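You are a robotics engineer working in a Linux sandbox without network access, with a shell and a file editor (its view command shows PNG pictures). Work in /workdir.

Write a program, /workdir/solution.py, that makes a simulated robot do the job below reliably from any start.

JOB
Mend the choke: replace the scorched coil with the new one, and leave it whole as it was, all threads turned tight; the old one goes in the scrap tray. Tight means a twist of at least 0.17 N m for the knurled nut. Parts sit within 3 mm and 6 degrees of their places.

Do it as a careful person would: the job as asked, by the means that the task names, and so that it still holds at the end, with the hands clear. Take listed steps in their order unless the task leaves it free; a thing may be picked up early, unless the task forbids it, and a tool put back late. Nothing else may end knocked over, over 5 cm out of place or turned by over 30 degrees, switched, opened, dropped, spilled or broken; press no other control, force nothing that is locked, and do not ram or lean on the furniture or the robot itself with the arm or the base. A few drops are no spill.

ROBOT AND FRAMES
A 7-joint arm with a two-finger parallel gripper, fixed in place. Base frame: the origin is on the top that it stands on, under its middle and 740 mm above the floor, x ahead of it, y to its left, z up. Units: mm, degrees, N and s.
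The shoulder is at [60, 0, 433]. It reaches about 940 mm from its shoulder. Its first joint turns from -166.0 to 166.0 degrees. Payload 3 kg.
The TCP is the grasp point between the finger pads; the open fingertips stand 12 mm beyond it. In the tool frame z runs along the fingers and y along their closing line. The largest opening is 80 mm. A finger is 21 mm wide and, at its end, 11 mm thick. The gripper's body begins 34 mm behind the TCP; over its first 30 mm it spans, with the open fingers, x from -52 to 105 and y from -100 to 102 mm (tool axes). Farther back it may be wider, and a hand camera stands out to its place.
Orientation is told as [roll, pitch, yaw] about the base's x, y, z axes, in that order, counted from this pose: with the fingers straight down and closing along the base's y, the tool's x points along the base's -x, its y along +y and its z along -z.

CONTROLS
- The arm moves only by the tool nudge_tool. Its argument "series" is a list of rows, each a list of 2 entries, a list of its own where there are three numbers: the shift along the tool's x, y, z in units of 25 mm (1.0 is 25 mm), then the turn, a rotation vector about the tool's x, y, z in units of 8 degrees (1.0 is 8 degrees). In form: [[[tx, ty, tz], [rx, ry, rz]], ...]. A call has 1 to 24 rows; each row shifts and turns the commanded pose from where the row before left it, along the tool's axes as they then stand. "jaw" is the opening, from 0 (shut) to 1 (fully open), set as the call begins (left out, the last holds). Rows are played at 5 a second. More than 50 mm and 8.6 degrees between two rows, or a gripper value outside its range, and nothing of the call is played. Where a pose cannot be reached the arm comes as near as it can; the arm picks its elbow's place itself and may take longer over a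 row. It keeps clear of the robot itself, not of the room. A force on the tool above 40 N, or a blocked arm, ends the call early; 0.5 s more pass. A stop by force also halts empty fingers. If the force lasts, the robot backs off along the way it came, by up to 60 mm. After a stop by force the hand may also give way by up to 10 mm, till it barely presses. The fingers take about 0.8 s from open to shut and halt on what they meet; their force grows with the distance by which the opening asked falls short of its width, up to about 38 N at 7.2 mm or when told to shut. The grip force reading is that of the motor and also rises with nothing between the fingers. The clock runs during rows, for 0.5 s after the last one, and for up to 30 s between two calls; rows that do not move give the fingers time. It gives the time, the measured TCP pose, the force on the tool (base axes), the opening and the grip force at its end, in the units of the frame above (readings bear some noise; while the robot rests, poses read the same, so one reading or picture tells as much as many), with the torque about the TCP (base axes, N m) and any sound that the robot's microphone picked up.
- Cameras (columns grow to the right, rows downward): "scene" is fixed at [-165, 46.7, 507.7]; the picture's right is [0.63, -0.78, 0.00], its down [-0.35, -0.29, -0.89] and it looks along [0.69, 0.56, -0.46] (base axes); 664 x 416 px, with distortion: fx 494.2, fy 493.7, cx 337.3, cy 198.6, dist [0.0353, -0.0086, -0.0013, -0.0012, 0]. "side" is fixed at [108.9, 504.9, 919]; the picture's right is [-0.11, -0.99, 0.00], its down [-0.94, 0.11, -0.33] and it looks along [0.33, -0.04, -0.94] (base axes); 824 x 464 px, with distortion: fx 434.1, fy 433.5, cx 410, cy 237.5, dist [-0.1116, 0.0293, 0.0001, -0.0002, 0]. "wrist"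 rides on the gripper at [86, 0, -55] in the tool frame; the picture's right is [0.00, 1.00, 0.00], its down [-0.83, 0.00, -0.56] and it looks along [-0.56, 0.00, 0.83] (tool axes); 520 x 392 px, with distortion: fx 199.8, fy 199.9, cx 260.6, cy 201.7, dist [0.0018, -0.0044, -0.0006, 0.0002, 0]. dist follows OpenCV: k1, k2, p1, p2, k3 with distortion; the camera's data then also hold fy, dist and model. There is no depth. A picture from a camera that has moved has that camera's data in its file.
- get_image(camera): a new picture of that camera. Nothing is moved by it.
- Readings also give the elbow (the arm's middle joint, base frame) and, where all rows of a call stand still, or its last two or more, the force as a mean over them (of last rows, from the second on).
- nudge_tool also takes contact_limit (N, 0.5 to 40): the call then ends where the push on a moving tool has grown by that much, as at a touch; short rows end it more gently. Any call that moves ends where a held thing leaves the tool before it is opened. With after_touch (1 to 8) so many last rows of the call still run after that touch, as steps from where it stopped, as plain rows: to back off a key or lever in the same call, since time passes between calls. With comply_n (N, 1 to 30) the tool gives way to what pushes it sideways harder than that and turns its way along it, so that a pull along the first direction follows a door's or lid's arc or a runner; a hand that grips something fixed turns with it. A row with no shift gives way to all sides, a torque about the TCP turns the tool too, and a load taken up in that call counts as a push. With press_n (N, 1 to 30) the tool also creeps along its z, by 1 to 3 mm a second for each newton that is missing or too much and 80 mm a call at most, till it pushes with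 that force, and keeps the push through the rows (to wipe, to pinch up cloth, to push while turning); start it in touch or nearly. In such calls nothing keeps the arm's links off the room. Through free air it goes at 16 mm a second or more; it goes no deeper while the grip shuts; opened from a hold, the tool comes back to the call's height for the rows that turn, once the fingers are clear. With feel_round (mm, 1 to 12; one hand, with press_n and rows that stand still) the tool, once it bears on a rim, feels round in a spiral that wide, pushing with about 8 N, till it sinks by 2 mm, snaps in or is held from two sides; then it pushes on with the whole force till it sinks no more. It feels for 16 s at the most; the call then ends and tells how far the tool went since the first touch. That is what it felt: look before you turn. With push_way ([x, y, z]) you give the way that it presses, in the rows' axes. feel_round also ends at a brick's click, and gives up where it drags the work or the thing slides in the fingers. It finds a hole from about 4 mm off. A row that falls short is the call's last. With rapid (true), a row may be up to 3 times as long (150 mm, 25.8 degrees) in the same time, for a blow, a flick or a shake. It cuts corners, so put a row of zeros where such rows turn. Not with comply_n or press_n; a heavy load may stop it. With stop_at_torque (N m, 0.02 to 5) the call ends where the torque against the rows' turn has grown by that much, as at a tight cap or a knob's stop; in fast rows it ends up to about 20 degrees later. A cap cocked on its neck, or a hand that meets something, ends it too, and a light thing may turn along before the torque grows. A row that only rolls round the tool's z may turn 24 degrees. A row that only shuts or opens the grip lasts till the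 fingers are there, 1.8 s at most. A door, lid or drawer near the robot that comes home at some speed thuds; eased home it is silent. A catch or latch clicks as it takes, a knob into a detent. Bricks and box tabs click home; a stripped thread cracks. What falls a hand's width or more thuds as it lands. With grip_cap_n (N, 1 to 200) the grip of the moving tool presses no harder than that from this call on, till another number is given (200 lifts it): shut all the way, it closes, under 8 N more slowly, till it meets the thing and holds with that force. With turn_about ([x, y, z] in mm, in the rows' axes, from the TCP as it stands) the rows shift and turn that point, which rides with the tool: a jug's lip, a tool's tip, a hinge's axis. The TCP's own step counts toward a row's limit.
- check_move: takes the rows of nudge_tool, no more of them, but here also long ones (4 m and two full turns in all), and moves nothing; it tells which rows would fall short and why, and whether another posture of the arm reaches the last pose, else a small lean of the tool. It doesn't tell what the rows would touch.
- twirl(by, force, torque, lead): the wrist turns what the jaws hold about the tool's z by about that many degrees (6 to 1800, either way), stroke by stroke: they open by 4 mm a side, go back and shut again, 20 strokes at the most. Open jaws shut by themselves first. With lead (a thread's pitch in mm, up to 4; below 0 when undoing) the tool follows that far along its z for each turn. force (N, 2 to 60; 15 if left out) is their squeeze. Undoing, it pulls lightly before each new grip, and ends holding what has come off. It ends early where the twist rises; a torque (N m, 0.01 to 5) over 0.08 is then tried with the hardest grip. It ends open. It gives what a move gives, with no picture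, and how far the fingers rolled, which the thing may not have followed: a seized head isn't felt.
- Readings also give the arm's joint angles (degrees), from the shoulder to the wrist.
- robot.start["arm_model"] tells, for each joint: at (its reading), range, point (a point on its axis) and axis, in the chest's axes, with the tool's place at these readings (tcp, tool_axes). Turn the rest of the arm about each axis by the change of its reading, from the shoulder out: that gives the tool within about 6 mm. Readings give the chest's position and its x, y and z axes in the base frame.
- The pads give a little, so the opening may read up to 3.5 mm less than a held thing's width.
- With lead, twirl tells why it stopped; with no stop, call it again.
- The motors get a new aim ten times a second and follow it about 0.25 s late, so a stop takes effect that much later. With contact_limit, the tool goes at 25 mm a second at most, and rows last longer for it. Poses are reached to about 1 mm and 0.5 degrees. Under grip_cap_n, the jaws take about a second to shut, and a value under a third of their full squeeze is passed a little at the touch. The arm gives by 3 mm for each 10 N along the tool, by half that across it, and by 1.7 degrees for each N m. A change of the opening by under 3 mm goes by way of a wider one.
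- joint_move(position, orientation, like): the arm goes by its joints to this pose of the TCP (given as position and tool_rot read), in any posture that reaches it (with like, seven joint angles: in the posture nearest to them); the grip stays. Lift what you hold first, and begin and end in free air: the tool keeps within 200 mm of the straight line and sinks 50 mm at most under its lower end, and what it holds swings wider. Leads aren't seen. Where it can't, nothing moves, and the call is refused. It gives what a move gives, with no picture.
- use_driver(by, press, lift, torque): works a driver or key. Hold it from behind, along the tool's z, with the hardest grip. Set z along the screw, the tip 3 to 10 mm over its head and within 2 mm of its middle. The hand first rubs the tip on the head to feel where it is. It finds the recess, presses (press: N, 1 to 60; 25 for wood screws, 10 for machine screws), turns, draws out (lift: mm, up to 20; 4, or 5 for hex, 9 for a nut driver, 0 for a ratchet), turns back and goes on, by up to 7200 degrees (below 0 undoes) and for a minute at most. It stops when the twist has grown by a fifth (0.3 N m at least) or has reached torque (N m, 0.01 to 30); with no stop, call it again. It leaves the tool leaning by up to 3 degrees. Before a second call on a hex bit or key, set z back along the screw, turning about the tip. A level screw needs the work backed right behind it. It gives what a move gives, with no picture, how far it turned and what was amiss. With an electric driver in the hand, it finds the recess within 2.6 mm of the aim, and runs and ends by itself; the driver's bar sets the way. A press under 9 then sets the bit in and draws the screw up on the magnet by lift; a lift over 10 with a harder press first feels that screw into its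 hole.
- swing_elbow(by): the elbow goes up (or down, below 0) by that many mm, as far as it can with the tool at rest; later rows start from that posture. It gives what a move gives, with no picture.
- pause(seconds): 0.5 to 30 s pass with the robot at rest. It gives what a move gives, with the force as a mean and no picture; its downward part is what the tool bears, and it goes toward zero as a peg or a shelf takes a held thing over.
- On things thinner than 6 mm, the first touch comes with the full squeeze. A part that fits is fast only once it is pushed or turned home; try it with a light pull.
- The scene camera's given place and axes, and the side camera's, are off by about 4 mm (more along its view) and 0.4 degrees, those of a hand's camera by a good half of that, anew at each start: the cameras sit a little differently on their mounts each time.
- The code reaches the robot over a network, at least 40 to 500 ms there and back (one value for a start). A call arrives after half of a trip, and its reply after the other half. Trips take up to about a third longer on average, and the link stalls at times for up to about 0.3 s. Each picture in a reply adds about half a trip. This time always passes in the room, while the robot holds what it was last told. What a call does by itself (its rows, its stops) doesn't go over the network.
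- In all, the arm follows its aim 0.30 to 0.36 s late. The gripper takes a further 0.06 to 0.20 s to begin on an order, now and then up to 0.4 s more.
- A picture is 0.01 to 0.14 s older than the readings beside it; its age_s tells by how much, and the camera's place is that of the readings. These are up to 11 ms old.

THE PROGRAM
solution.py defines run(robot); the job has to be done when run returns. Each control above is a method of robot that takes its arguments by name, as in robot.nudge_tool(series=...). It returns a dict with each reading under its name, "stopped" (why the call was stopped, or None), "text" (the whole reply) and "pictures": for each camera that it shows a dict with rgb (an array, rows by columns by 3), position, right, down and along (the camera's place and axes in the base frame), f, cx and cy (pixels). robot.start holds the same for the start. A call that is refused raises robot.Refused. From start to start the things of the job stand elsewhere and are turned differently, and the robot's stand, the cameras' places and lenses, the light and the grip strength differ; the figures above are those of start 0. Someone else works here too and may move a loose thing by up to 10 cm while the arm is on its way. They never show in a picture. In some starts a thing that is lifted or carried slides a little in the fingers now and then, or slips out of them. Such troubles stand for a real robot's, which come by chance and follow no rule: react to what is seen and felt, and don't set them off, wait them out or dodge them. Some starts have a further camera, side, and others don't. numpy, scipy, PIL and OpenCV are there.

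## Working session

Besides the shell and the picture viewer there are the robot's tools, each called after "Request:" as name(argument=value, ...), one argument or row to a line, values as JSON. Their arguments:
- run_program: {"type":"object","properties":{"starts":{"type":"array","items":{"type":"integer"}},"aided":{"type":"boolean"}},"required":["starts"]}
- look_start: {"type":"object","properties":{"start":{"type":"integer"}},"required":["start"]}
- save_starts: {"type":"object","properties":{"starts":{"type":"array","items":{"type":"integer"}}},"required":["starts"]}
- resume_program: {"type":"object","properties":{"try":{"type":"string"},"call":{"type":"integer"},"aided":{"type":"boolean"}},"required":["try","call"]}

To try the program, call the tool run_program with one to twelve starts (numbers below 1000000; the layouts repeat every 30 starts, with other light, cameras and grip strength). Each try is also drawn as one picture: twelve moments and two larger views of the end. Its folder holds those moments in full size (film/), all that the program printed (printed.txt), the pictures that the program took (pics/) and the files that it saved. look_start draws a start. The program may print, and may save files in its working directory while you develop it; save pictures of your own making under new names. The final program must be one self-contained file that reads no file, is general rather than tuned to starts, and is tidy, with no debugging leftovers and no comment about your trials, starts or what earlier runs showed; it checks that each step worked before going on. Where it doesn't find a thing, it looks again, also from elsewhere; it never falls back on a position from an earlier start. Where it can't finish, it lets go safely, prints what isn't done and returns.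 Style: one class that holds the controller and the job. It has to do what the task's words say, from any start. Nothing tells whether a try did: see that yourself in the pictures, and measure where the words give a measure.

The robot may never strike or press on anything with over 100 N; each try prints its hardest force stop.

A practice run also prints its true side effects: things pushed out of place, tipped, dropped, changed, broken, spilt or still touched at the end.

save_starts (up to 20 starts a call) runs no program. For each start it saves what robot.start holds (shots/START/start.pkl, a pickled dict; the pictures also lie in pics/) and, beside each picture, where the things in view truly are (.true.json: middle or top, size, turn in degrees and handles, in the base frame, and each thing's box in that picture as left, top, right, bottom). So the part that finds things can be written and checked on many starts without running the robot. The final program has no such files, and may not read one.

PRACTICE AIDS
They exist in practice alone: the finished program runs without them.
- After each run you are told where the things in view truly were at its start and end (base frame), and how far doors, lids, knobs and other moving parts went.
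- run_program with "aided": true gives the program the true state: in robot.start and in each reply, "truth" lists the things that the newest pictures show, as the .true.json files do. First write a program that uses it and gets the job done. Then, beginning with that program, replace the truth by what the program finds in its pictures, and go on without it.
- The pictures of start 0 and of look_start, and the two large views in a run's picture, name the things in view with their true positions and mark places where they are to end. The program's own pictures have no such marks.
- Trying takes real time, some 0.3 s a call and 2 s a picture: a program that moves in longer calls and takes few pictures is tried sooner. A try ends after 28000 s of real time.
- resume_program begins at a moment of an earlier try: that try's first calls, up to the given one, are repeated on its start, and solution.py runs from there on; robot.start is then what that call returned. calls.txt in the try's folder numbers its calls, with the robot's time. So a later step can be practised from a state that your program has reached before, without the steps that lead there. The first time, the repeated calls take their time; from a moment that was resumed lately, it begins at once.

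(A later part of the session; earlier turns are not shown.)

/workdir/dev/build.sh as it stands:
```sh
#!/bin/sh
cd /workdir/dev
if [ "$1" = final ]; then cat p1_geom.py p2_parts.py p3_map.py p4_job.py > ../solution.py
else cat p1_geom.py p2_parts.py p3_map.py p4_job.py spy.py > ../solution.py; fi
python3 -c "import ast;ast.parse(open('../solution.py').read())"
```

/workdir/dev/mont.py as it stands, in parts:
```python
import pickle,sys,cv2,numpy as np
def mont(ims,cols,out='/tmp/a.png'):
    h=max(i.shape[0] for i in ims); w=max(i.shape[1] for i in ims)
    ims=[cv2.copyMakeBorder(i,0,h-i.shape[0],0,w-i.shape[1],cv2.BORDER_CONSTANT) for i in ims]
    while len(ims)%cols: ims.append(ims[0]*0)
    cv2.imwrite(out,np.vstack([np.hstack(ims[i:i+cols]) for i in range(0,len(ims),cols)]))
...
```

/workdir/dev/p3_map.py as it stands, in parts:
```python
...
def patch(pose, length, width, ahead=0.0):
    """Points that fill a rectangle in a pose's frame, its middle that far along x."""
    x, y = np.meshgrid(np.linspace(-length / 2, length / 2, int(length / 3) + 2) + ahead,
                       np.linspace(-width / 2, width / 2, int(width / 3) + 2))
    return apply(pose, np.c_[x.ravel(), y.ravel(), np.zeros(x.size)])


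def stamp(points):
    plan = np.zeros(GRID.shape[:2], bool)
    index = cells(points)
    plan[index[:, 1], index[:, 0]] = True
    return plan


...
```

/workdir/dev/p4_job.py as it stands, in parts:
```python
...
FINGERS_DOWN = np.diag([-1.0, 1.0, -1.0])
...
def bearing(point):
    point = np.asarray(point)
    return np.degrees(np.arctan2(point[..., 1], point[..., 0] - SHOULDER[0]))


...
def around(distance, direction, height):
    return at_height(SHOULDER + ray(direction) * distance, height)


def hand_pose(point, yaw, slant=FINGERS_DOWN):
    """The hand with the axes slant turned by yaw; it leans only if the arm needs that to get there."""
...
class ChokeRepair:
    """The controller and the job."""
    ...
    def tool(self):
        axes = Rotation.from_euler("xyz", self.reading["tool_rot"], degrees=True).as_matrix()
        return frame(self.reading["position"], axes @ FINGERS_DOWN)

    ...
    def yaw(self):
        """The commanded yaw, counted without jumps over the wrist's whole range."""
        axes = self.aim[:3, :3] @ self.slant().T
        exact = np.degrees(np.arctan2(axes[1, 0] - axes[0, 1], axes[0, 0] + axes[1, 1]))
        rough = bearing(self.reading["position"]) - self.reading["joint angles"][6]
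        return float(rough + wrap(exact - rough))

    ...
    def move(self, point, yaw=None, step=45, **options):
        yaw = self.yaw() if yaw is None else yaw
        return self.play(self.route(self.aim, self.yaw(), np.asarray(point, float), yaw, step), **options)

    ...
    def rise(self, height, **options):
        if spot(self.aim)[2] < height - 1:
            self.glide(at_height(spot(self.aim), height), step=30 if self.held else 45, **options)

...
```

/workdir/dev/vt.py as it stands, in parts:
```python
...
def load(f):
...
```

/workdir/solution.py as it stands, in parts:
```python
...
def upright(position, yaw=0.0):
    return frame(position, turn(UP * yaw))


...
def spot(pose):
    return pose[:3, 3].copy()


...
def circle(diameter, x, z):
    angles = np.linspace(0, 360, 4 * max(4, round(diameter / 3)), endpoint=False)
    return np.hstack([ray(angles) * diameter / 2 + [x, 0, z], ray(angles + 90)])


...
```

```bash
cd /workdir && sed -n 480,830p dev/p4_job.py
```

```text
        start, end = grips[along]
        yaws = [heading(self.choke) + side for side in (0, 180)]
        yaw = self.nearest_yaw(start, [yaw for yaw in yaws if within_roll(end, yaw + twist) is not None] or yaws)
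        self.travel(at_height(start, 160), yaw, jaw=0.55)
        self.check_choke(self.look())
        self.glide(start + UP * 30, step=20)
        if self.lower(start, 6, force=6, fine=4):
            raise Setback("the fingers met something beside the clamp bar")
        self.set_jaw(0)
        if abs(self.reading["opening"] - 24) > 4:
            raise Setback("the fingers missed the clamp bar")
        lift = UP * 9
        moved = self.move(start + lift, step=3)
        moved = moved and self.move(end + lift, yaw + twist, step=min(6, 2 * np.linalg.norm(shift) / (abs(twist) + 0.1) + 0.5))
        self.move(at_height(spot(self.aim), end[2]), step=3)
        self.choke = ends[1] if moved else self.tool() @ inverse(hand_pose(start, yaw)) @ self.choke
        self.choke = upright(at_height(spot(self.choke), 0), heading(self.choke))
        self.set_jaw(44)
        self.rise(160)
        self.study_choke()
        if apart(spot(self.choke), spot(goal)) > 9 or abs(wrap(heading(self.choke) - heading(goal), 180)) > 5:
            raise Setback("the choke did not slide all the way")

    def bring_in_reach(self):
        if not self.nuts_in_reach(spot(self.choke), heading(self.choke)):
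            self.slide(self.plan_slide())

    def nut_yaw(self, nut, end):
        """The yaw at a nut with the wrist at one end (0 or 1) of its range."""
        return float(bearing(apply(self.choke, nut.seat)) + ROLL_RANGE[end])

    def seat_yaw(self, part):
        """Bars are held lengthwise; round parts askew, which keeps the camera off the studs."""
        if part.threaded:
            return self.nut_yaw(part, 1)
        point = apply(self.choke, part.seat)
        sides = (35, 145, 215, 325) if part.round else (0, 180)
        if part.facing is not None and within_roll(point, heading(self.choke) + part.facing) is not None:
            sides = [part.facing]
        return self.nearest_yaw(point, heading(self.choke) + np.array(sides))

    def bench_yaw(self, part, point, circles):
        """The yaw that leaves the hand the most room there, and after that the least to turn."""
        margin = self.margins(part)
        sides = np.arange(0, 360, 15 if part.round else 180) + (0 if part.round else heading(part.pose))
        yaws = [yaw for yaw in (within_roll(point, side) for side in sides) if yaw is not None]
        usual = heading(part.park) if part.park is not None else self.yaw()
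        return max(yaws, key=lambda yaw: min(margin(point, yaw, circles), 5) - 0.02 * abs(wrap(yaw - usual)))

    def grip_point(self, part, foot, yaw):
        """The long bar is held off its middle, so that the camera sees one of its holes."""
        return foot + UP * part.grip - ray(yaw) * (12 if part.length > 200 else 0)

    def close_on(self, part, foot, yaw):
        """Go down round a part and grip it; a leaning hand stays high enough for its lower finger."""
        point = self.grip_point(part, foot, yaw)
        tips = hand_pose(point, yaw)[2, :2]
        point[2] = max(point[2], foot[2] + 13.5 + np.abs(tips) @ [10, part.width / 2 + 16])
        self.glide(point + UP * (part.height - part.grip + 22), yaw, step=20)
        if self.lower(point, 4, force=5) and spot(self.aim)[2] > point[2] + 3:
            raise Setback(f"the fingers came down on something at the {part.name}")
        self.set_jaw(0)
        if not -3 < self.reading["opening"] - part.width < 1.8:
            raise Setback(f"the fingers did not close on the {part.name}")

    def take(self, part, foot):
        """The pads centre and square the part; it keeps only its place along them and its pitch."""
        lying = inverse(self.tool()) @ frame(foot)
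        pitch = np.degrees(np.arctan2(-lying[0, 2], -lying[2, 2]))
        self.held, part.place = part, "hand"
        self.in_hand = frame(spot(lying) * [1, 0, 1], turn([0, pitch, 0]) @ FINGERS_DOWN)

    def release(self, place):
        part, pose = self.held, self.tool() @ self.in_hand
        self.held, part.place = None, place
        part.pose = upright(at_height(spot(pose), 4 * (place == "tray")), heading(pose))
        self.set_jaw(part.width + 14)

    def reach_for_seated(self, part, yaw):
        """Hover over a part on the choke, check that all is in place, and grip it."""
        foot = apply(self.choke, part.seat + UP * part.off)
        self.travel(at_height(self.grip_point(part, foot, yaw), 160), yaw, jaw=(part.width + 14) / 80)
        self.check_choke(self.look())
        self.close_on(part, foot, yaw)
        return foot

    def lift_off(self, part):
        yaw = self.seat_yaw(part)
        self.take(part, self.reach_for_seated(part, yaw))
        part.facing = round(yaw - heading(self.choke))
        if not self.move(spot(self.aim) + UP * (part.entry - part.seat[2] + 4), step=5, contact_limit=20):
            raise Setback(f"the {part.name} is stuck")

    def unscrew(self, nut):
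        yaw, stroke = self.nut_yaw(nut, 0), np.ptp(ROLL_RANGE)
        foot = self.reach_for_seated(nut, yaw)
        for count in range(1, 15):
            self.roll(stroke, lead=min(stroke / 360, max(0, THREAD - nut.off)), jaw=0)
            nut.off = min(nut.off + stroke / 360, THREAD)
            if abs(self.reading["opening"] - nut.width) > 3:
                raise Setback("the fingers lost the nut")
            if nut.off == THREAD:
                start = spot(self.aim)
                self.play(self.route(self.aim, self.yaw(), start + UP * 4, self.yaw(), 2))
                self.play([self.aim] * 3)
                if self.pull() > -3.5:
                    self.take(nut, at_height(foot, spot(self.tool())[2] - nut.grip))
                    self.glide(start + UP * 14, step=5)
                    return
                self.move(start)
            self.roll(yaw - self.yaw(), jaw=(nut.width + 12) / 80)
        raise RuntimeError("a nut does not come off")

    def pick_up(self, part):
        """Look at a part on the bench from close by, and again if it has moved; then take it."""
        for _ in range(4):
            foot = spot(part.pose)
            yaw = self.bench_yaw(part, foot, ("fingers", "hand"))
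            self.travel(self.grip_point(part, foot, yaw) + UP * 85, yaw, jaw=(part.width + 14) / 80)
            if not self.see(part, [self.look()], foot, 130):
                self.hunt(part)
                raise Setback(f"the {part.name} had moved")
            askew = 0 if part.round else wrap(heading(part.pose) - yaw, 180)
            if apart(spot(part.pose), foot) < 12 and abs(askew) < 8:
                self.close_on(part, spot(part.pose), yaw + askew)
                self.take(part, spot(part.pose))
                self.see_held(self.look())
                self.glide(spot(self.aim) + UP * 20, step=10)
                return
        raise Setback(f"the {part.name} does not stay in its place")

    def hand_for(self, foot, yaw):
        """The TCP that brings the held part's foot to a point, turned to a yaw."""
        return spot(upright(foot, yaw) @ inverse(self.in_hand))

    def foot_height(self):
        return spot(self.tool() @ self.in_hand)[2]

    def set_down(self, foot, yaw):
        """Lower the held part until it stands; True if that is at the expected height."""
        point = self.hand_for(foot, yaw)
        self.travel(point + UP * 45, yaw)
        touched = self.lower(point - UP * 8, 14)
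        return touched and abs(self.foot_height() - foot[2]) < 8

    def set_aside(self):
        part = self.held
        if part.park is None or self.margins(part)(spot(part.park), heading(part.park)) < -8:
            self.plan_parking(part)
        foot = spot(part.park)
        if not self.set_down(foot, within_roll(foot, heading(part.park))):
            self.bench &= ~stamp(patch(part.park, part.length, part.width))
            raise Setback(f"the bench is not clear for the {part.name}")
        self.release("bench")

    def insert(self):
        """Put the held part over its posts and down on its seat."""
        part, yaw = self.held, self.seat_yaw(self.held)
        foot = apply(self.choke, part.seat + UP * THREAD * part.threaded)
        beside = ray(yaw + 90) * (0 if part.round else 40)
        beside *= 1 if look_up(room(~self.free), foot + beside) > look_up(room(~self.free), foot - beside) else -1
        self.travel(at_height(self.hand_for(foot, yaw) + beside, OVER_CHOKE + part.grip), yaw)
        view = self.look()
        seen = self.see_held(view)
        offset = self.hand_for(foot, yaw) - self.grip_point(part, foot, yaw)
        if not seen or self.in_hand[2, 2] > -np.cos(np.radians(3)) or np.abs(offset).max() > 6:
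            self.set_aside()
            raise Setback(f"the {part.name} had slid in the fingers")
        self.check_choke(view)
        self.glide(at_height(self.hand_for(foot, yaw), spot(self.aim)[2]), yaw)
        for along, across, twist in ATTEMPTS[:3 if part.round else None]:
            point = self.hand_for(foot + ray(yaw) * along + ray(yaw + 90) * across, yaw + twist)
            over = point + UP * (part.entry - foot[2] + 4)
            self.glide(over, yaw + twist, step=15)
            if not self.lower(over - UP * 9, 9, force=2, fine=1) or self.foot_height() < part.entry - 2.5:
                self.lower(point - UP * 5, 9, force=6)
            if self.foot_height() > foot[2] + 3 and part.round:
                self.play([self.aim] * 2, press_n=8, feel_round=4)
            if self.foot_height() < foot[2] + 3:
                return
            self.glide(at_height(spot(self.aim), over[2]), step=5)
        self.set_aside()
        self.study_choke()
        raise Setback(f"the {part.name} does not go over its posts")

    def turn_nut(self, nut, turns):
        """Run the gripped nut down by so many turns, taking a new grip where the wrist's range ends."""
        goal = nut.off - turns
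        while nut.off > goal + 0.01:
            low, high = bearing(spot(self.aim)) + np.array(ROLL_RANGE)
            by = min((nut.off - goal) * 360, high - low)
            if self.yaw() - low < by - 1:
                self.roll(30 * ((high - self.yaw() + 1) // 30), jaw=(nut.width + 12) / 80)
                by = min(by, self.yaw() - low + 1)
            before = self.yaw()
            self.roll(-by, lead=-by / 360, jaw=0)
            if abs(self.reading["opening"] - nut.width) > 3 or before - self.yaw() < 1:
                raise Setback("the fingers lost the nut")
            nut.off -= (before - self.yaw()) / 360

    def creep(self, nut, twist):
        """Turn the gripped nut on in small steps until it has twice resisted with this twist, or
        until the pads only slip on it."""
        felt = [0.0]
        while sum(np.array(felt) > twist) < 2 and sum(np.array(felt) > 0.21) < 14:
            if len(felt) > 150:
                raise RuntimeError("a nut does not get tight")
            if self.yaw() - bearing(spot(self.aim)) < ROLL_RANGE[0] + 8:
                self.roll(270, lead=-0.5, jaw=(nut.width + 12) / 80)
                self.set_jaw(0)
            step = 7 if felt[-1] < 0.1 else 3
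            self.roll(-step)
            nut.off = max(nut.off - step / 360, 0)
            felt.append(self.reading["torque"][2])

    # ------------------------------------------------------------------------------------- job

    def persist(self, step, *arguments):
        """Each step starts from whatever state it finds, so after a setback it is simply redone."""
        for _ in range(8):
            try:
                return step(*arguments)
            except Setback as setback:
                reason = setback
                self.back_off()
        raise RuntimeError(reason)

    def back_off(self):
        try:
            if not self.held:
                self.set_jaw(min(80, max(self.reading["opening"] + 14, 40)))
            self.rise(OVER_CHOKE + 36)
        except Setback:
            pass

    def take_off(self, part):
        if part.place == "lost":
            self.hunt(part)
        if part.place == "seat":
            self.unscrew(part) if part.threaded else self.lift_off(part)
        if part.place == "hand":
            self.set_aside()

    def scrap(self, coil):
        if coil.place == "lost":
            self.hunt(coil)
        if coil.place == "seat":
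            self.lift_off(coil)
        elif coil.place == "bench":
            self.pick_up(coil)
        for _ in range(3):
            middle = spot(self.tray.pose)
            foot = around(np.clip(300, radius(middle), radius(middle) + 18), bearing(middle), 4)
            yaw = self.bench_yaw(coil, foot, ("hand",))
            self.travel(at_height(foot, OVER_CHOKE + coil.grip), yaw)
            if not self.see(self.tray, [self.look()], middle, 130):
                self.hunt(self.tray)
            elif apart(spot(self.tray.pose), middle) < 6:
                if not self.set_down(foot, yaw):
                    raise Setback("the coil did not reach the tray's floor")
                self.release("tray")
                return
        raise Setback("the tray does not stay in its place")

    def put_on(self, part):
        if part.place == "lost":
            self.hunt(part)
        if part.place == "bench":
            self.pick_up(part)
        if part.place == "hand":
            self.insert()
            if part.threaded:
                self.held, part.place, part.off = None, "seat", THREAD
                self.turn_nut(part, THREAD - 0.3)
                self.set_jaw(part.width + 14)
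                return
            self.release("seat")
        self.rise(160)
        lying = self.see_seated(part, self.look())
        if lying is None or np.linalg.norm(spot(lying)) > 3:
            part.place = "lost"
            raise Setback(f"the {part.name} is not on its seat")

    def tighten(self, nut, twist):
        self.reach_for_seated(nut, self.nut_yaw(nut, 1))
        self.creep(nut, twist)
        self.set_jaw(nut.width + 14)

    def steps(self):
        """The job, step by step; each is named before it is done."""
        yield "finding the choke, the new coil and the tray"
        self.persist(self.survey)
        leg = self.scorched_leg(self.persist(self.study_choke))
        self.home = self.choke
        self.bench, self.free = map_bench(self.views, self.scene(), self.footprints(), spot(self.choke))
        old_coil, ring = self.coils[leg], self.rings[leg]
        old_coil.name, self.new_coil.seat = "scorched coil", old_coil.seat
        yield "bringing both nuts within reach"
        self.persist(self.bring_in_reach)
        for part in (*self.bars, ring, *self.nuts):
            self.plan_parking(part)
        for part in (*self.nuts, *self.bars, ring):
            yield f"taking off the {part.name}"
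            self.persist(self.take_off, part)
        yield "putting the scorched coil in the tray"
        self.persist(self.scrap, old_coil)
        self.persist(self.study_choke)
        for part in (self.new_coil, ring, *reversed(self.bars), *self.nuts):
            yield f"putting on the {part.name}"
            self.persist(self.put_on, part)
            part.park = None
        yield "tightening the nuts"
        first, second = self.nuts
        for nut, twist in ((second, 0.12), (first, TIGHT), (second, TIGHT), (first, TIGHT - 0.04)):
            self.persist(self.tighten, nut, twist)
        yield "sliding the choke back to its place"
        if apart(spot(self.choke), spot(self.home)) > 10 or abs(wrap(heading(self.choke) - heading(self.home))) > 6:
            self.persist(self.slide, self.home)

    def let_go(self):
        """Put down what is held, open the fingers and lift them clear."""
        if self.held:
            self.persist(self.set_aside)
        self.back_off()
        self.rise(260)

    def run(self):
        doing = None
        try:
            for doing in self.steps():
                pass
            print("The choke is mended and the scorched coil is in the tray.")
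        except (RuntimeError, self.robot.Refused) as trouble:
            print(f"Not done: {doing}, and all that follows it: {trouble}.")
        try:
            self.let_go()
        except (RuntimeError, Setback, self.robot.Refused) as trouble:
            print(f"The hand could not be put safely away: {trouble}.")


def run(robot):
    ChokeRepair(robot).run()
```

```bash
cd /workdir && cat dev/spy.py dev/ed.py dev/s.sh dev/v.sh dev/rl.py; ls; ls tries 2>/dev/null | head -80
```

```text
# ======== DEV ONLY ========
import pickle, time, traceback, functools
np.set_printoptions(suppress=True,precision=1,linewidth=250)
_f=None; _log=[]; _depth=[0]; _job=[None]; _truth={}
def say(*a): print(' '*_depth[0]+' '.join(map(str,a)),file=_f,flush=True)
class Spy:
    def __init__(s,r): s._r=r; s.start=r.start; s.Refused=r.Refused; s.n=0; s.last=r.start
    def __getattr__(s,name):
        def call(**k):
            s.n+=1; r=getattr(s._r,name)(**k)
            for t in r.get('truth',[]):
                if 'centre' in t: _truth.setdefault(s.n,[]).append(t)
            if name=='get_image':
                j=_job[0]
                _log.append({'n':s.n,**{k:v for k,v in s.last.items() if k not in('pictures','truth','text')},'truth':r.get('truth',[]),'mount':j.mount.copy(),'choke':j.choke,'held':j.held and j.held.name,'in_hand':j.in_hand,'parts':[(p.name,p.place,p.pose) for p in j.parts]})
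                say('#%d look'%s.n); return r
            s.last=r; s.note=(name,k); return r
        return call
def _d(x):
    if isinstance(x,Record): return getattr(x,'name','view')
    if isinstance(x,np.ndarray) and x.shape==(4,4): return f'<{spot(x)} {heading(x):.1f}>'
    if isinstance(x,float): return f'{x:.2f}'
    if isinstance(x,(list,tuple)): return '['+','.join(_d(y) for y in x[:6])+']'
    return str(x)
def _err(name,pose):
    if not _truth or _job[0].robot.n not in _truth: return ''
    T=[t for t in _truth[_job[0].robot.n] if t['name']==name]
    if not T: return 'unseen'
    t=min(T,key=lambda t:np.linalg.norm(np.array(t['centre'])-spot(pose)))
    c=apply(pose,[0,0,t['size'][2]/2])
    return f"ERR {c-t['centre']} yaw {wrap(heading(pose)-t['yaw'],180):.1f} tilt {t['tilt']}"
def _trace(name):
    f=getattr(ChokeRepair,name)
    def g(self,*a,**k):
        say('>',name,*map(_d,a)); _depth[0]+=1
        try: r=f(self,*a,**k)
        except Exception as e:
            if not hasattr(e,'_seen'): e._seen=1; say('!!',type(e).__name__,e)
            raise
        finally: _depth[0]-=1
        if name=='search_choke': say('  =',r and _d(r.pose),r and _err('choke core',r.pose),_sc)
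        elif name=='see': say('  =',r,r and _d(a[0].pose),r and _err(a[0].name,a[0].pose),_sc)
        elif name=='see_held': say('  =',r,spot(self.in_hand),turn_between(FINGERS_DOWN,self.in_hand[:3,:3]),'raw',spot(inverse(self.tool())@_lf[0].pose),_err(self.held.name,self.tool()@self.in_hand),_sc)
        elif name=='see_seated': say('  =',None if r is None else (spot(r),turn_between(np.eye(3),r[:3,:3])),_sc)
        elif name=='plan_parking': say('  =',_d(a[0].park))
        elif name=='study_choke': say('  =',_d(self.choke),_err('choke core',self.choke),_sc)
        elif name=='bring_in_reach': np.savez_compressed('map.npz',bench=self.bench,free=self.free)
        elif r is not None and name!='reach_for_seated': say('  =',_d(r))
        _sc.clear()
        return r
    setattr(ChokeRepair,name,g)
_sc=[]; _lf=[0]; _fit=fit; _col=colour_at
def fit(*a,**k):
    r=_lf[0]=_fit(*a,**k); _sc.append((round(r.score,2),r.count)); return r
def colour_at(*a):
    r=_col(*a); _sc.append('/'.join('%d'%x for x in r)); return r
_play=ChokeRepair.play
def _p(self,poses,**k):
    want=poses[-1]
    try: return _play(self,poses,**k)
    finally:
        l=self.reading; T=self.tool()
        std=('clock','position','tool_rot','force','torque','opening','gripper_force','joint angles','elbow','joints allow','chest','mean force')
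        ex=[x for x in l['text'].split('\n') if x and not x.startswith(std)]
        say(f"#{self.robot.n} {l['clock']:.0f}s n{len(poses)}",spot(T),round(self.yaw(),1),'e',spot(T)-spot(want),(T[:3,:3]@turn_between(want[:3,:3],T[:3,:3])),'F',np.array(l.get('mean force',l['force'])),'T%.2f'%l['torque'][2],'op',l['opening'],'j3',round(l['joint angles'][2]),' '.join(f'{a}={_d(b)}' for a,b in k.items()),('STOP '+l['stopped']) if l['stopped'] else '',*ex)
ChokeRepair.play=_p
for _n in 'survey study_choke scorched_leg first_bearing swing bring_in_reach search_choke see see_seated see_held hunt over_choke plan_parking plan_slide slide take_off scrap put_on tighten unscrew lift_off pick_up set_aside insert turn_nut creep back_off let_go'.split():
    if hasattr(ChokeRepair,_n): _trace(_n)
def run(robot):
    global _f
    _f=open('log.txt','w'); t=time.process_time()
    j=_job[0]=ChokeRepair(Spy(robot))
    try: j.run()
    except Exception: say(traceback.format_exc()); print(traceback.format_exc()[-600:])
    finally: pickle.dump(_log,open('log.pkl','wb')); say('cpu',time.process_time()-t)
import re
p='/workdir/dev/p4_job.py'; s=open(p).read()
def sub(a,b,n=1):
    global s
    assert s.count(a)>=1,('missing',a)
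    assert n!=1 or s.count(a)==1,('many',a)
    s=s.replace(a,b)
def meth(name,new,ind='    '):
    """replace a whole def"""
    global s
    m=re.search(r'^'+ind+r'def '+name+r'\(.*?(?=^'+ind+r'(def |class |# -)|^\S|\Z)',s,re.S|re.M)
    assert m,name
    tail=re.search(r'\n*\Z',m.group(0)).group(0)
    s=s[:m.start()]+(new.strip('\n')+tail if new else '')+s[m.end():]
def save(): open(p,'w').write(s)
#!/bin/sh
# summary of runs: s.sh 013
for d in runs/$1_start*; do echo "== $d $(tail -1 $d/log.txt | cut -c1-9) $(grep -c 'press_n' $d/log.txt) feel; $(cat $d/printed.txt | tr '\n' ' ' | cut -c1-200)"; grep -n '!!' $d/log.txt | sed 's/InterruptedError //; s/  */ /g' | cut -c1-130 | head -${2:-8}; done
#!/bin/sh
# compact log view: v.sh run from to [width]
sed -n "$2,$3p" runs/$1/log.txt | sed 's/stopped in row/r/; s/the force on the tool changed by as much as was asked.*/touch/; s/contact_limit/cl/; s/\[ */[/g; s/  */ /g; s/ j3 [-0-9]*//' | cut -c1-${4:-170}
# load the pictures of a traced run:  V=rload('012_start13')
exec(open('/workdir/dev/vt.py').read())
import json,glob
from PIL import Image
SOL={'knurled nut':NUT,'clamp bar':CLAMP,'insulating bar':INSULATOR,'iron yoke':YOKE,'spacer ring':RING,'new coil':COIL,'scorched coil':COIL,'scrap tray':TRAY}
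def rload(f,only=None):
    L=pickle.load(open(f'/workdir/runs/{f}/log.pkl','rb')); F=sorted(glob.glob(f'/workdir/runs/{f}/pics/*_wrist.png'))[1:]; V={}
    for e,p in zip(L,F):
        if only and not only(e): continue
        pic=json.load(open(p[:-3]+'json')); pic['rgb']=np.array(Image.open(p).convert('RGB'))
        v=view_of(pic); v.tool=toolpose(e); v.camera=v.tool@e['mount']; mask_hand(v,v.tool,e['opening']); v.e=e; v.file=p
        v.T=[t for t in e['truth'] if 'centre' in t]; V[e['n']]=v
    return V
def crop(v,body,pose,half=45,k=5,others=(),at=None):
    im=draw(v,body,pose,k,others); c=project(v,apply(pose,[at if at is not None else [0,0,8]]))[0]
    im=cv2.copyMakeBorder(im,*[half*k*2]*4,cv2.BORDER_CONSTANT); x,y=(c*k).astype(int)+half*k
    return (im[max(y,0):y+2*half*k,max(x,0):x+2*half*k]*1.5).clip(0,255).astype(np.uint8)
dev
pics
runs
shots
solution.py
start0
summ.py
```

```bash
cd /workdir && dev/build.sh && ls runs runs/013_start9 runs/013_start9/film | head -120 | tr '\n' ' '; echo; cat dev/vt.py; cat runs/013_start12/log.txt | head -20 | cut -c1-250; cat runs/013_start12/printed.txt; grep -n -A1 'plan_slide' runs/013_start*/log.txt | grep '=' | cut -c1-150; for s in 6 9; do grep -m1 -A8 'study_choke' runs/013_start$s/log.txt | grep -m1 '= <' | cut -c1-100; done
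```

```text
runs: 003_start0 004_start0 005_start0 006_start1 006_start16 006_start4 006_start7 007_start7 008_start7 009_start7 010_start13 010_start17 010_start26 010_start7 011_start12 011_start14 011_start16 011_start19 011_start23 011_start27 011_start4 011_start5 011_start6 011_start7 011_start8 011_start9 012_start13 012_start7 013_start0 013_start1 013_start10 013_start12 013_start2 013_start3 013_start4 013_start5 013_start6 013_start7 013_start8 013_start9 014_start4  runs/013_start9: calls.txt film film.png log.pkl log.txt map.npz pics printed.txt solution.py  runs/013_start9/film: 00_0s.png 01_52s.png 02_86s.png 03_142s.png 04_206s.png 05_294s.png 06_408s.png 07_563s.png 08_737s.png 09_908s.png 10_1062s.png 11_1215s.png 
import sys,time,pickle; sys.path.insert(0,'/workdir/dev')
from mont import mont,lab
exec(open('/workdir/dev/p1_geom.py').read())
np.set_printoptions(suppress=True,precision=2,linewidth=200)
DOWN=np.diag([-1.,1,-1])
def toolpose(e): return frame(e['position'],Rotation.from_euler('xyz',e['tool_rot'],degrees=True).as_matrix()@DOWN)
def load(f):
    L=pickle.load(open(f'/workdir/runs/{f}/log.pkl','rb')); V=[]; mount=None
    for e in L:
        if 'wrist' not in e['pictures']: continue
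        v=view_of(e['pictures']['wrist']); v.tool=toolpose(e); v.given=v.camera
        if mount is None: mount=inverse(v.tool)@v.camera
        v.camera=v.tool@mount; mask_hand(v,v.tool,e['opening']); v.tag=e['tag']; v.e=e
        v.T={t['name']:t for t in e['truth'] if 'centre' in t}; V.append(v)
    return L,V
def tpose(t): return upright([*t['centre'][:2],t['foot_top_z'][0]],t['yaw'])
def draw(v,body,pose,k=2,others=()):
    im=cv2.resize(v.image[...,::-1].clip(0,255).astype(np.uint8),None,fx=k,fy=k,interpolation=cv2.INTER_CUBIC)
    s=outline_from(body,apply(inverse(pose),spot(v.camera)),others); uv=project(v,apply(pose,s[:,:3]))
    for p,ok in zip(((uv+.5)*k-.5).round().astype(int),in_sight(v,uv)):
        if 0<=p[0]<im.shape[1] and 0<=p[1]<im.shape[0]: im[p[1]:p[1]+1+k//4,p[0]:p[0]+1+k//4]=(255,0,255) if ok else (255,255,0)
    return im
exec(open('/workdir/dev/p2_parts.py').read())
def choke(stage=6):
    P=lambda S,x,z:placed(S,upright((x,0,z)))
    B=placed(CORE)
    for x in LEGS:
        if x or stage>0: B+=P(COIL,x,22)
        if x or stage>1: B+=P(RING,x,56)
    for st,S,z in ((2,YOKE,67),(3,INSULATOR,81),(4,CLAMP,91)):
        if stage>st: B+=P(S,0,z)
    if stage>5: B+=P(NUT,-102,101)+P(NUT,102,101)
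    return B
SS=(4,5,6,7,8,9,14,16,19,23,27)
exec(open('/workdir/dev/p3_map.py').read())
> survey
 > first_bearing
   = 83.37
 > swing [107.4 407.3 390. ] -6.63
  !! Refused it found no way there; nothing moved
> let_go
 > back_off
  #2 2s n2 [-286.3  327.4  396.9] 0.0 e [0. 0. 0.] [0. 0. 0.] F [-0.2  0.1  0.2] T0.01 op 80.0 j3 67 jaw=1.00 
cpu 0.225682233
Not done: finding the choke, the new coil and the tray, and all that follows it: it found no way there; nothing moved.
runs/013_start0/log.txt-38-   = <[528.4 488.4   0. ] 76.9>
runs/013_start10/log.txt-36-   = <[605.2 448.6   0. ] 96.4>
runs/013_start3/log.txt-40-   = <[591.6 399.7   0. ] 40.5>
runs/013_start4/log.txt-38-   = <[455.1  57.    0. ] 42.9>
runs/013_start5/log.txt-40-   = <[567.1 434.2   0. ] 40.5>
runs/013_start6/log.txt-40-   = <[635.7 402.2   0. ] 87.6>
runs/013_start6/log.txt-75-   = <[635.3 369.5   0. ] 70.5>
runs/013_start9/log.txt-38-   = <[567.4 514.4   0. ] 113.1>
runs/013_start9/log.txt-73-   = <[565.1 512.7   0. ] 110.1>
   = <[635.5 442.9   0. ] 47.3> ERR [-0.5  0.9 -0.5] yaw -0.7 tilt 0 [(0.63, 994), (0.36, 1009), (0.
   = <[583.4 537.3   0. ] 83.4> ERR [ 0.4 -0.7 -0.5] yaw 0.4 tilt 0 [(0.55, 1102), (0.55, 1102), (0.
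```

View /workdir/runs/013_start9/film.png

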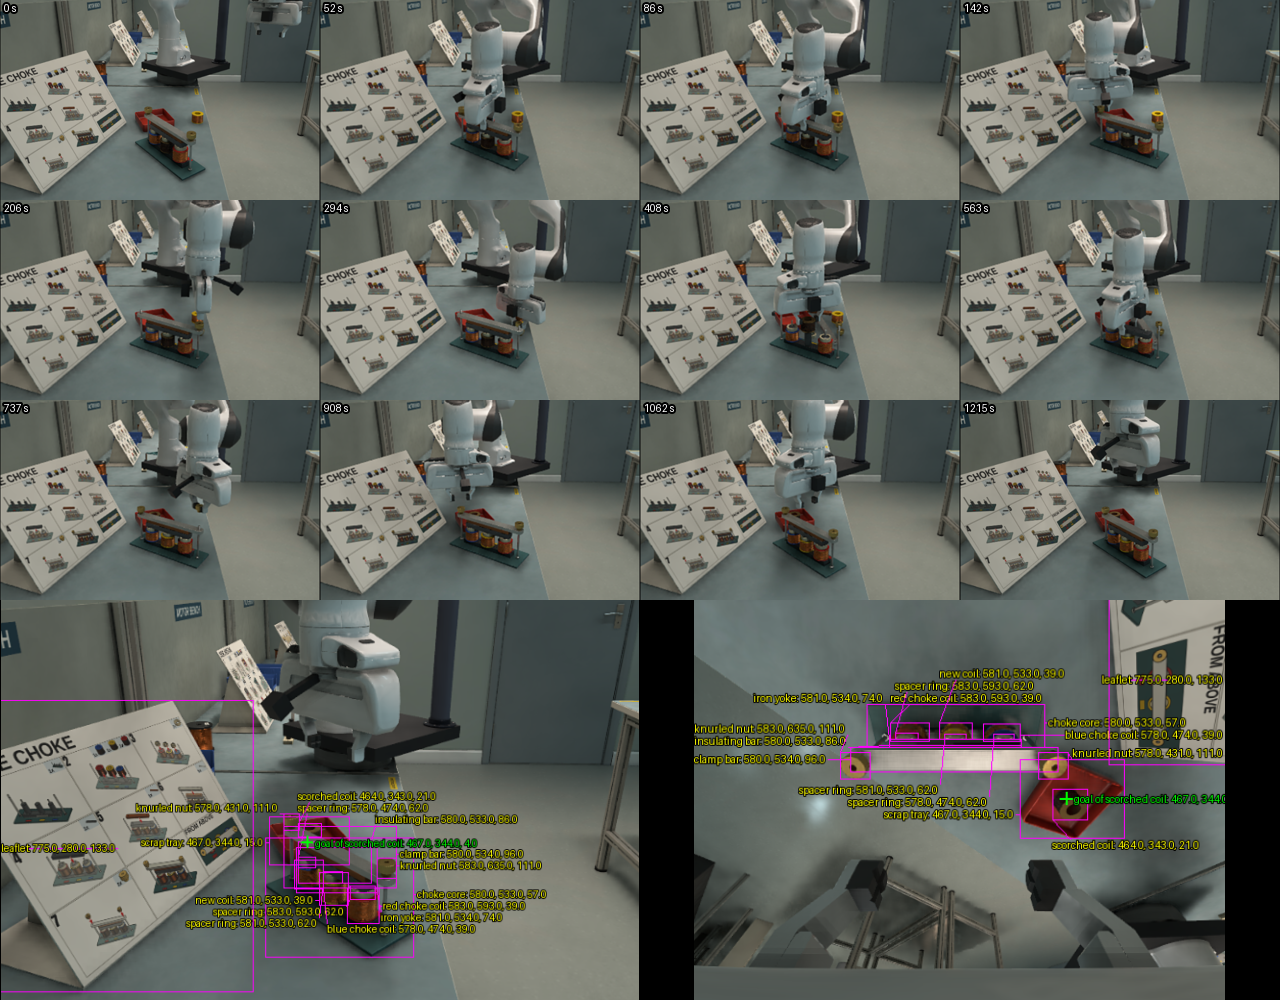

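```bash
cd /workdir && cat > /tmp/maps.py <<'E'
exec(open('/workdir/dev/rl.py').read())
ims=[]
for s in (6,9):
    m=np.load(f'runs/013_start{s}/map.npz'); L=pickle.load(open(f'runs/013_start{s}/log.pkl','rb'))
    im=np.zeros(m['bench'].shape+(3,),np.uint8); im[m['free']]=(70,70,70); im[m['bench']]+=np.uint8([0,90,0])
    T={}
    for e in L[:9]:
        for t in e['truth']:
            if 'centre' in t: T[t['name']]=t
    for n in('choke core','scrap tray','new coil'):
        t=T[n]; print(s,n,t['centre'],t['yaw'],t['size'])
        im[stamp(patch(upright(t['centre'],t['yaw']),*t['size'][:2]))]=(0,0,255)
    cv2.circle(im,(212,200),156,(255,255,0),1)
    ims.append(cv2.resize(im[150:380,170:400][::-1],None,fx=2.5,fy=2.5,interpolation=0))
cv2.imwrite('/tmp/a.png',np.hstack(ims))
print(L[3]['truth'][0])
E
python3 /tmp/maps.py; python3 - <<'E'
import pickle,glob
import numpy as np
for s in range(30):
    f=glob.glob(f'/workdir/shots/{s}/start.pkl')
    if f:
        d=pickle.load(open(f[0],'rb')); print(s,np.round(d['position']),np.round(d['joint angles']),np.round(d['elbow']))
E
```

```text
6 choke core [636.0, 442.0, 57.0] -132.0 [240.0, 84.0, 113.0]
6 scrap tray [459.0, 303.0, 15.0] -116.0 [120.0, 120.0, 30.0]
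6 new coil [324.0, 341.0, 17.0] -102.0 [44.0, 44.0, 34.0]
9 choke core [583.0, 538.0, 57.0] -97.0 [240.0, 84.0, 113.0]
9 scrap tray [467.0, 344.0, 15.0] -113.0 [120.0, 120.0, 30.0]
9 new coil [335.0, 443.0, 17.0] -53.0 [44.0, 44.0, 34.0]
{'name': 'choke core', 'centre': [583.0, 538.0, 57.0], 'size': [240.0, 84.0, 113.0], 'yaw': -97.0, 'tilt': 0, 'foot_top_z': [0.0, 113.0]}
0 [121. 381. 334.] [ 79. -20.   2. 156.   1.  44.  80.] [ 53. -29. 759.]
1 [182. 502. 290.] [ 74.   6.   2. 133.  -0.  40.  77.] [ 89. 115. 739.]
2 [471.  11. 296.] [  1. -10.   1. 153.   0.  37.   1.] [ 84.  -1. 759.]
3 [270. 415. 324.] [ 61.  -5.   2. 142.   0.  43.  63.] [ 83.  50. 756.]
4 [478. -83. 333.] [  6. -13. -17. 148.  -6.  44.  -7.] [ 68. -23. 758.]
5 [132. 364. 354.] [ 77. -25.   2. 157.   1.  48.  78.] [ 46. -58. 755.]
6 [324. 275. 314.] [ 43. -18.   3. 157.   1.  41.  45.] [ 43.  -8. 758.]
7 [ 404. -228.  389.] [ -5. -23. -28. 147. -13.  55. -23.] [ -0. -31. 750.]
8 [516. 216. 329.] [ 24.   1.   1. 134.   0.  45.  25.] [137.  39. 746.]
9 [ 43. 538. 315.] [ 98.   7.  -6. 128.   1.  45.  91.] [ 54. 120. 738.]
10 [208. 323. 396.] [ 64. -32.   1. 156.   1.  57.  65.] [ 15. -88. 744.]
11 [115. 502. 302.] [ 83.   3.   1. 135.  -0.  41.  84.] [ 72. 101. 742.]
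12 [-286.  327.  397.] [ 65. -27.  67. 134.  28.  60. 115.] [-57. -71. 729.]
13 [147. 383. 309.] [ 76. -15.   1. 156.   0.  40.  77.] [ 60.  -3. 760.]
14 [422. 239. 383.] [ 31. -16.   2. 144.   1.  52.  33.] [ 52.  -4. 760.]
15 [241. 398. 320.] [ 62.  -9.   4. 147.   1.  42.  65.] [ 67.  29. 757.]
16 [197. 391. 300.] [ 70. -10.   1. 152.   0.  38.  70.] [ 65.  23. 757.]
17 [229. 428. 310.] [ 66.  -4.   3. 144.   0.  41.  68.] [ 80.  58. 752.]
18 [176. 476. 301.] [ 76.   1.   0. 138.   0.  40.  76.] [ 82.  87. 749.]
19 [ 76. 400. 332.] [ 74. -17.  15. 153.   6.  44.  83.] [ 38. -14. 759.]
20 [192. 479. 306.] [ 74.   2.   0. 137.   0.  42.  75.] [ 84.  89. 746.]
21 [173. 493. 373.] [ 76.  -3.   2. 131.   0.  52.  77.] [ 75.  63. 752.]
22 [505. 151. 365.] [ 16.  -8.   3. 139.   1.  50.  18.] [ 94.  16. 757.]
23 [468. 126. 358.] [ 15. -15.   2. 147.   1.  48.  17.] [ 56.   3. 760.]
24 [448. 231. 305.] [-25.  -9.  56. 145.  11.  40.  22.] [ 88.  62. 752.]
25 [209. 428. 389.] [ 69. -13.   2. 140.   1.  53.  70.] [ 60.   8. 761.]
26 [ 45. 380. 331.] [ 65. -23.  29. 156.  15.  45.  81.] [ -1. -35. 751.]
27 [196. 523. 312.] [ 75.   8.   0. 128.  -0.  44.  76.] [ 92. 120. 737.]
28 [ 62. 555. 396.] [ 90.   3.   0. 120.   0.  57.  90.] [ 60. 103. 746.]
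29 [493.  86. 338.] [  9. -10.   3. 146.   1.  45.  11.] [ 80.   7. 760.]
```

View /tmp/a.png

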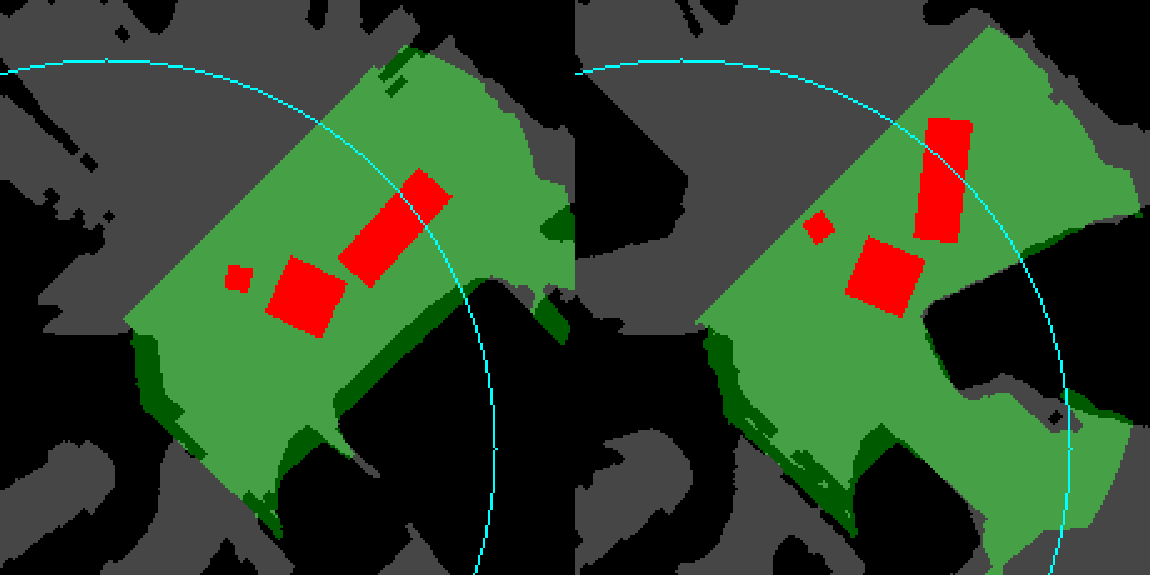

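```bash
cd /workdir && cat > /tmp/e1.py <<'E'

def run(robot):
    np.set_printoptions(suppress=True,precision=0)
    j=ChokeRepair(robot); j.rise(390)
    def st(t): print(t,np.array(j.reading['position']),np.array(j.reading['joint angles']),np.array(j.reading['elbow']))
    def tryit(r,b,z,dy,like=True):
        point=around(r,b,z); yaw=b+dy
        pose=hand_pose(point,yaw); angles=Rotation.from_matrix(pose[:3,:3]@FINGERS_DOWN).as_euler("xyz",degrees=True)
        k=dict(like=[b,-15,0,145,0,50,b-yaw]) if like else {}
        try:
            j.reading=robot.joint_move(position=point.tolist(),orientation=angles.tolist(),**k); j.aim=j.tool(); st(f'ok {r} {b} {z} {dy} {like}'); return True
        except robot.Refused as e: print('no',r,b,z,dy,like,e)
    st('start')
    for a in ((410,83,390,-90),(520,83,390,-90),(520,83,390,0),(520,110,390,-90),(520,45,390,-90),(520,83,500,0),(520,83,390,0,False)):
        if tryit(*a): break
    tryit(410,83,390,-90)
    # lean limits, on the bench next to the choke
    T={t['name']:t for t in robot.start.get('truth',[]) if 'centre' in t}
    print({k:v['centre'] for k,v in T.items()})
E
cat dev/p1_geom.py dev/p2_parts.py dev/p3_map.py dev/p4_job.py /tmp/e1.py > solution.py
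```

```text
(no output)
```

Request:
run_program(
  starts=[12],
  aided=true,
)

```text
start 12: the program ran to its end; ended at 3 s after 8 calls; force stops 0; side effects: none; picture: runs/015_start12/film.png
truly, at the start (base frame, mm): choke core middle [52.0, 729.0, 57.0], turned -118.0 degrees; red choke coil middle [80.0, 782.0, 39.0], turned -118.0 degrees; spacer ring middle [80.0, 782.0, 62.0], turned -118.0 degrees; new coil middle [13.0, 549.0, 17.0], turned -30.0 degrees; spacer ring middle [52.0, 729.0, 62.0], turned -118.0 degrees; blue choke coil middle [24.0, 676.0, 39.0], turned -118.0 degrees; spacer ring middle [24.0, 676.0, 62.0], turned -118.0 degrees; iron yoke middle [52.0, 729.0, 74.0], turned -118.0 degrees; insulating bar middle [52.0, 729.0, 86.0], turned -118.0 degrees; clamp bar middle [52.0, 729.0, 96.0], turned -118.0 degrees; knurled nut middle [100.0, 819.0, 111.0], turned -118.0 degrees; knurled nut middle [4.0, 639.0, 111.0], turned -118.0 degrees; scorched coil middle [52.0, 729.0, 39.0], turned -118.0 degrees; scrap tray top [91.0, 421.0, 4.0], turned -94.0 degrees
truly, at the end (base frame, mm): choke core middle [52.0, 729.0, 57.0], turned -118.0 degrees; red choke coil middle [80.0, 782.0, 39.0], turned -118.0 degrees; spacer ring middle [80.0, 782.0, 62.0], turned -118.0 degrees; new coil middle [13.0, 549.0, 17.0], turned -30.0 degrees; spacer ring middle [52.0, 729.0, 62.0], turned -118.0 degrees; blue choke coil middle [24.0, 676.0, 39.0], turned -118.0 degrees; spacer ring middle [24.0, 676.0, 62.0], turned -118.0 degrees; iron yoke middle [52.0, 729.0, 74.0], turned -118.0 degrees; insulating bar middle [52.0, 729.0, 86.0], turned -118.0 degrees; clamp bar middle [52.0, 729.0, 96.0], turned -118.0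 degrees; knurled nut middle [100.0, 819.0, 111.0], turned -118.0 degrees; knurled nut middle [4.0, 639.0, 111.0], turned -118.0 degrees; scorched coil middle [52.0, 729.0, 39.0], turned -118.0 degrees; scrap tray top [91.0, 421.0, 4.0], turned -94.0 degrees
start [-286.  327.  397.] [ 65. -27.  67. 134.  28.  60. 115.] [-57. -71. 729.]
no 410 83 390 -90 True it found no way there; nothing moved
no 520 83 390 -90 True it found no way there; nothing moved
no 520 83 390 0 True it found no way there; nothing moved
no 520 110 390 -90 True it found no way there; nothing moved
no 520 45 390 -90 True it found no way there; nothing moved
no 520 83 500 0 True it found no way there; nothing moved
no 520 83 390 0 False it found no way there; nothing moved
no 410 83 390 -90 True it found no way there; nothing moved
{'choke core': [52.0, 729.0, 57.0], 'red choke coil': [80.0, 782.0, 39.0], 'spacer ring': [24.0, 676.0, 62.0], 'new coil': [13.0, 549.0, 17.0], 'blue choke coil': [24.0, 676.0, 39.0], 'iron yoke': [52.0, 729.0, 74.0], 'insulating bar': [52.0, 729.0, 86.0], 'clamp bar': [52.0, 729.0, 96.0], 'knurled nut': [4.0, 639.0, 111.0], 'scorched coil': [52.0, 729.0, 39.0]}
```

```bash
cd /workdir && cat > /tmp/e1.py <<'E'

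def run(robot):
    np.set_printoptions(suppress=True,precision=0)
    j=ChokeRepair(robot); j.rise(390)
    def st(t): print(t,np.array(j.reading['position']),np.array(j.reading['joint angles']),np.array(j.reading['elbow']),[x for x in j.reading['text'].split('\n') if not x.startswith(('clock','position','tool_rot','force','torque','opening','gripper_force','joint angles','elbow','chest','mean'))])
    def tryit(r,b,z,dy,like=True):
        point=around(r,b,z); yaw=b+dy
        pose=hand_pose(point,yaw); angles=Rotation.from_matrix(pose[:3,:3]@FINGERS_DOWN).as_euler("xyz",degrees=True)
        k=dict(like=[b,-15,0,145,0,50,b-yaw]) if like else {}
        try:
            j.reading=robot.joint_move(position=point.tolist(),orientation=angles.tolist(),**k); j.aim=j.tool(); st(f'ok {r} {b} {z} {dy} {like}'); return True
        except robot.Refused as e: print('no',r,b,z,dy,like,e)
    st('start')
    try:
        j.reading=robot.swing_elbow(by=40); st('elbow'); j.aim=j.tool()
    except robot.Refused as e: print(e)
    if tryit(410,83,390,-90): return
    for k in range(4):
        p=spot(j.aim)
        j.move(around(560,bearing(p)-12,390),j.yaw()); st('rows')
        if tryit(410,83,390,-90): return
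E
cat dev/p1_geom.py dev/p2_parts.py dev/p3_map.py dev/p4_job.py /tmp/e1.py > solution.py; grep -i -n 'body' runs/011_start12/*.txt | head -5 | cut -c1-300
```

```text
runs/011_start12/log.txt:2:   4.9     3 go [-112.3  406.8  389.9] 14 e [-35.  -15.8  -0.1] [-0.   0.1 -2.9] F [-0.3, 0.8, -1.1] T [0.02, -0.01, -0.02] op 80.0 0 j [68, 135, 49]  ["out of reach, approached as far as the arm can: row 6 (row 6: the arm would meet the robot's body; short by 38.0 mm and 
runs/011_start12/log.txt:3:   6.1     4 go [-112.3  406.9  389.8] 14 e [-248.2    1.8   -0.2] [  0.    0.  -19.9] F [0.5, -0.3, 1.0] T [0.0, 0.0, -0.01] op 80.0 0 j [68, 135, 49]  ["out of reach, approached as far as the arm can: row 1 (row 1: the arm would meet the robot's body; short by 43.0 mm an
runs/011_start12/log.txt:4:   8.0     6 go [-48.  319.1 389.7] 23 e [-348.2   24.7   -0.3] [  0.    0.1 -27.5] F [0.1, -0.2, -0.1] T [-0.03, -0.02, -0.01] op 80.0 0 j [60, 151, 29]  ["out of reach, approached as far as the arm can: row 3 (row 3: the arm would meet the robot's body; short by 10.0 mm 
runs/011_start12/log.txt:6:  14.0    12 go [-408.3  545.5  389.7] 92 e [-273.8  219.1   -0.3] [  0.1  -0.2 -28.8] F [-1.0, 0.3, 0.7] T [-0.01, 0.0, 0.0] op 80.0 0 j [82, 72, 9]  ["out of reach, approached as far as the arm can: row 6 (row 6: the arm would meet the robot's body; short by 10.0 mm and 
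runs/011_start12/log.txt:7:  16.2    16 go [-392.4  557.4  385.9] 87 e [-444.4 -171.6   65.9] [ 0.2 -0.2 86.1] F [0.8, 0.3, -1.3] T [0.01, 0.04, 0.04] op 80.0 0 j [74, 73, 12]  ["out of reach, approached as far as the arm can: row 1 (row 1: the arm would meet the robot's body; short by 10.0 mm and 3
```

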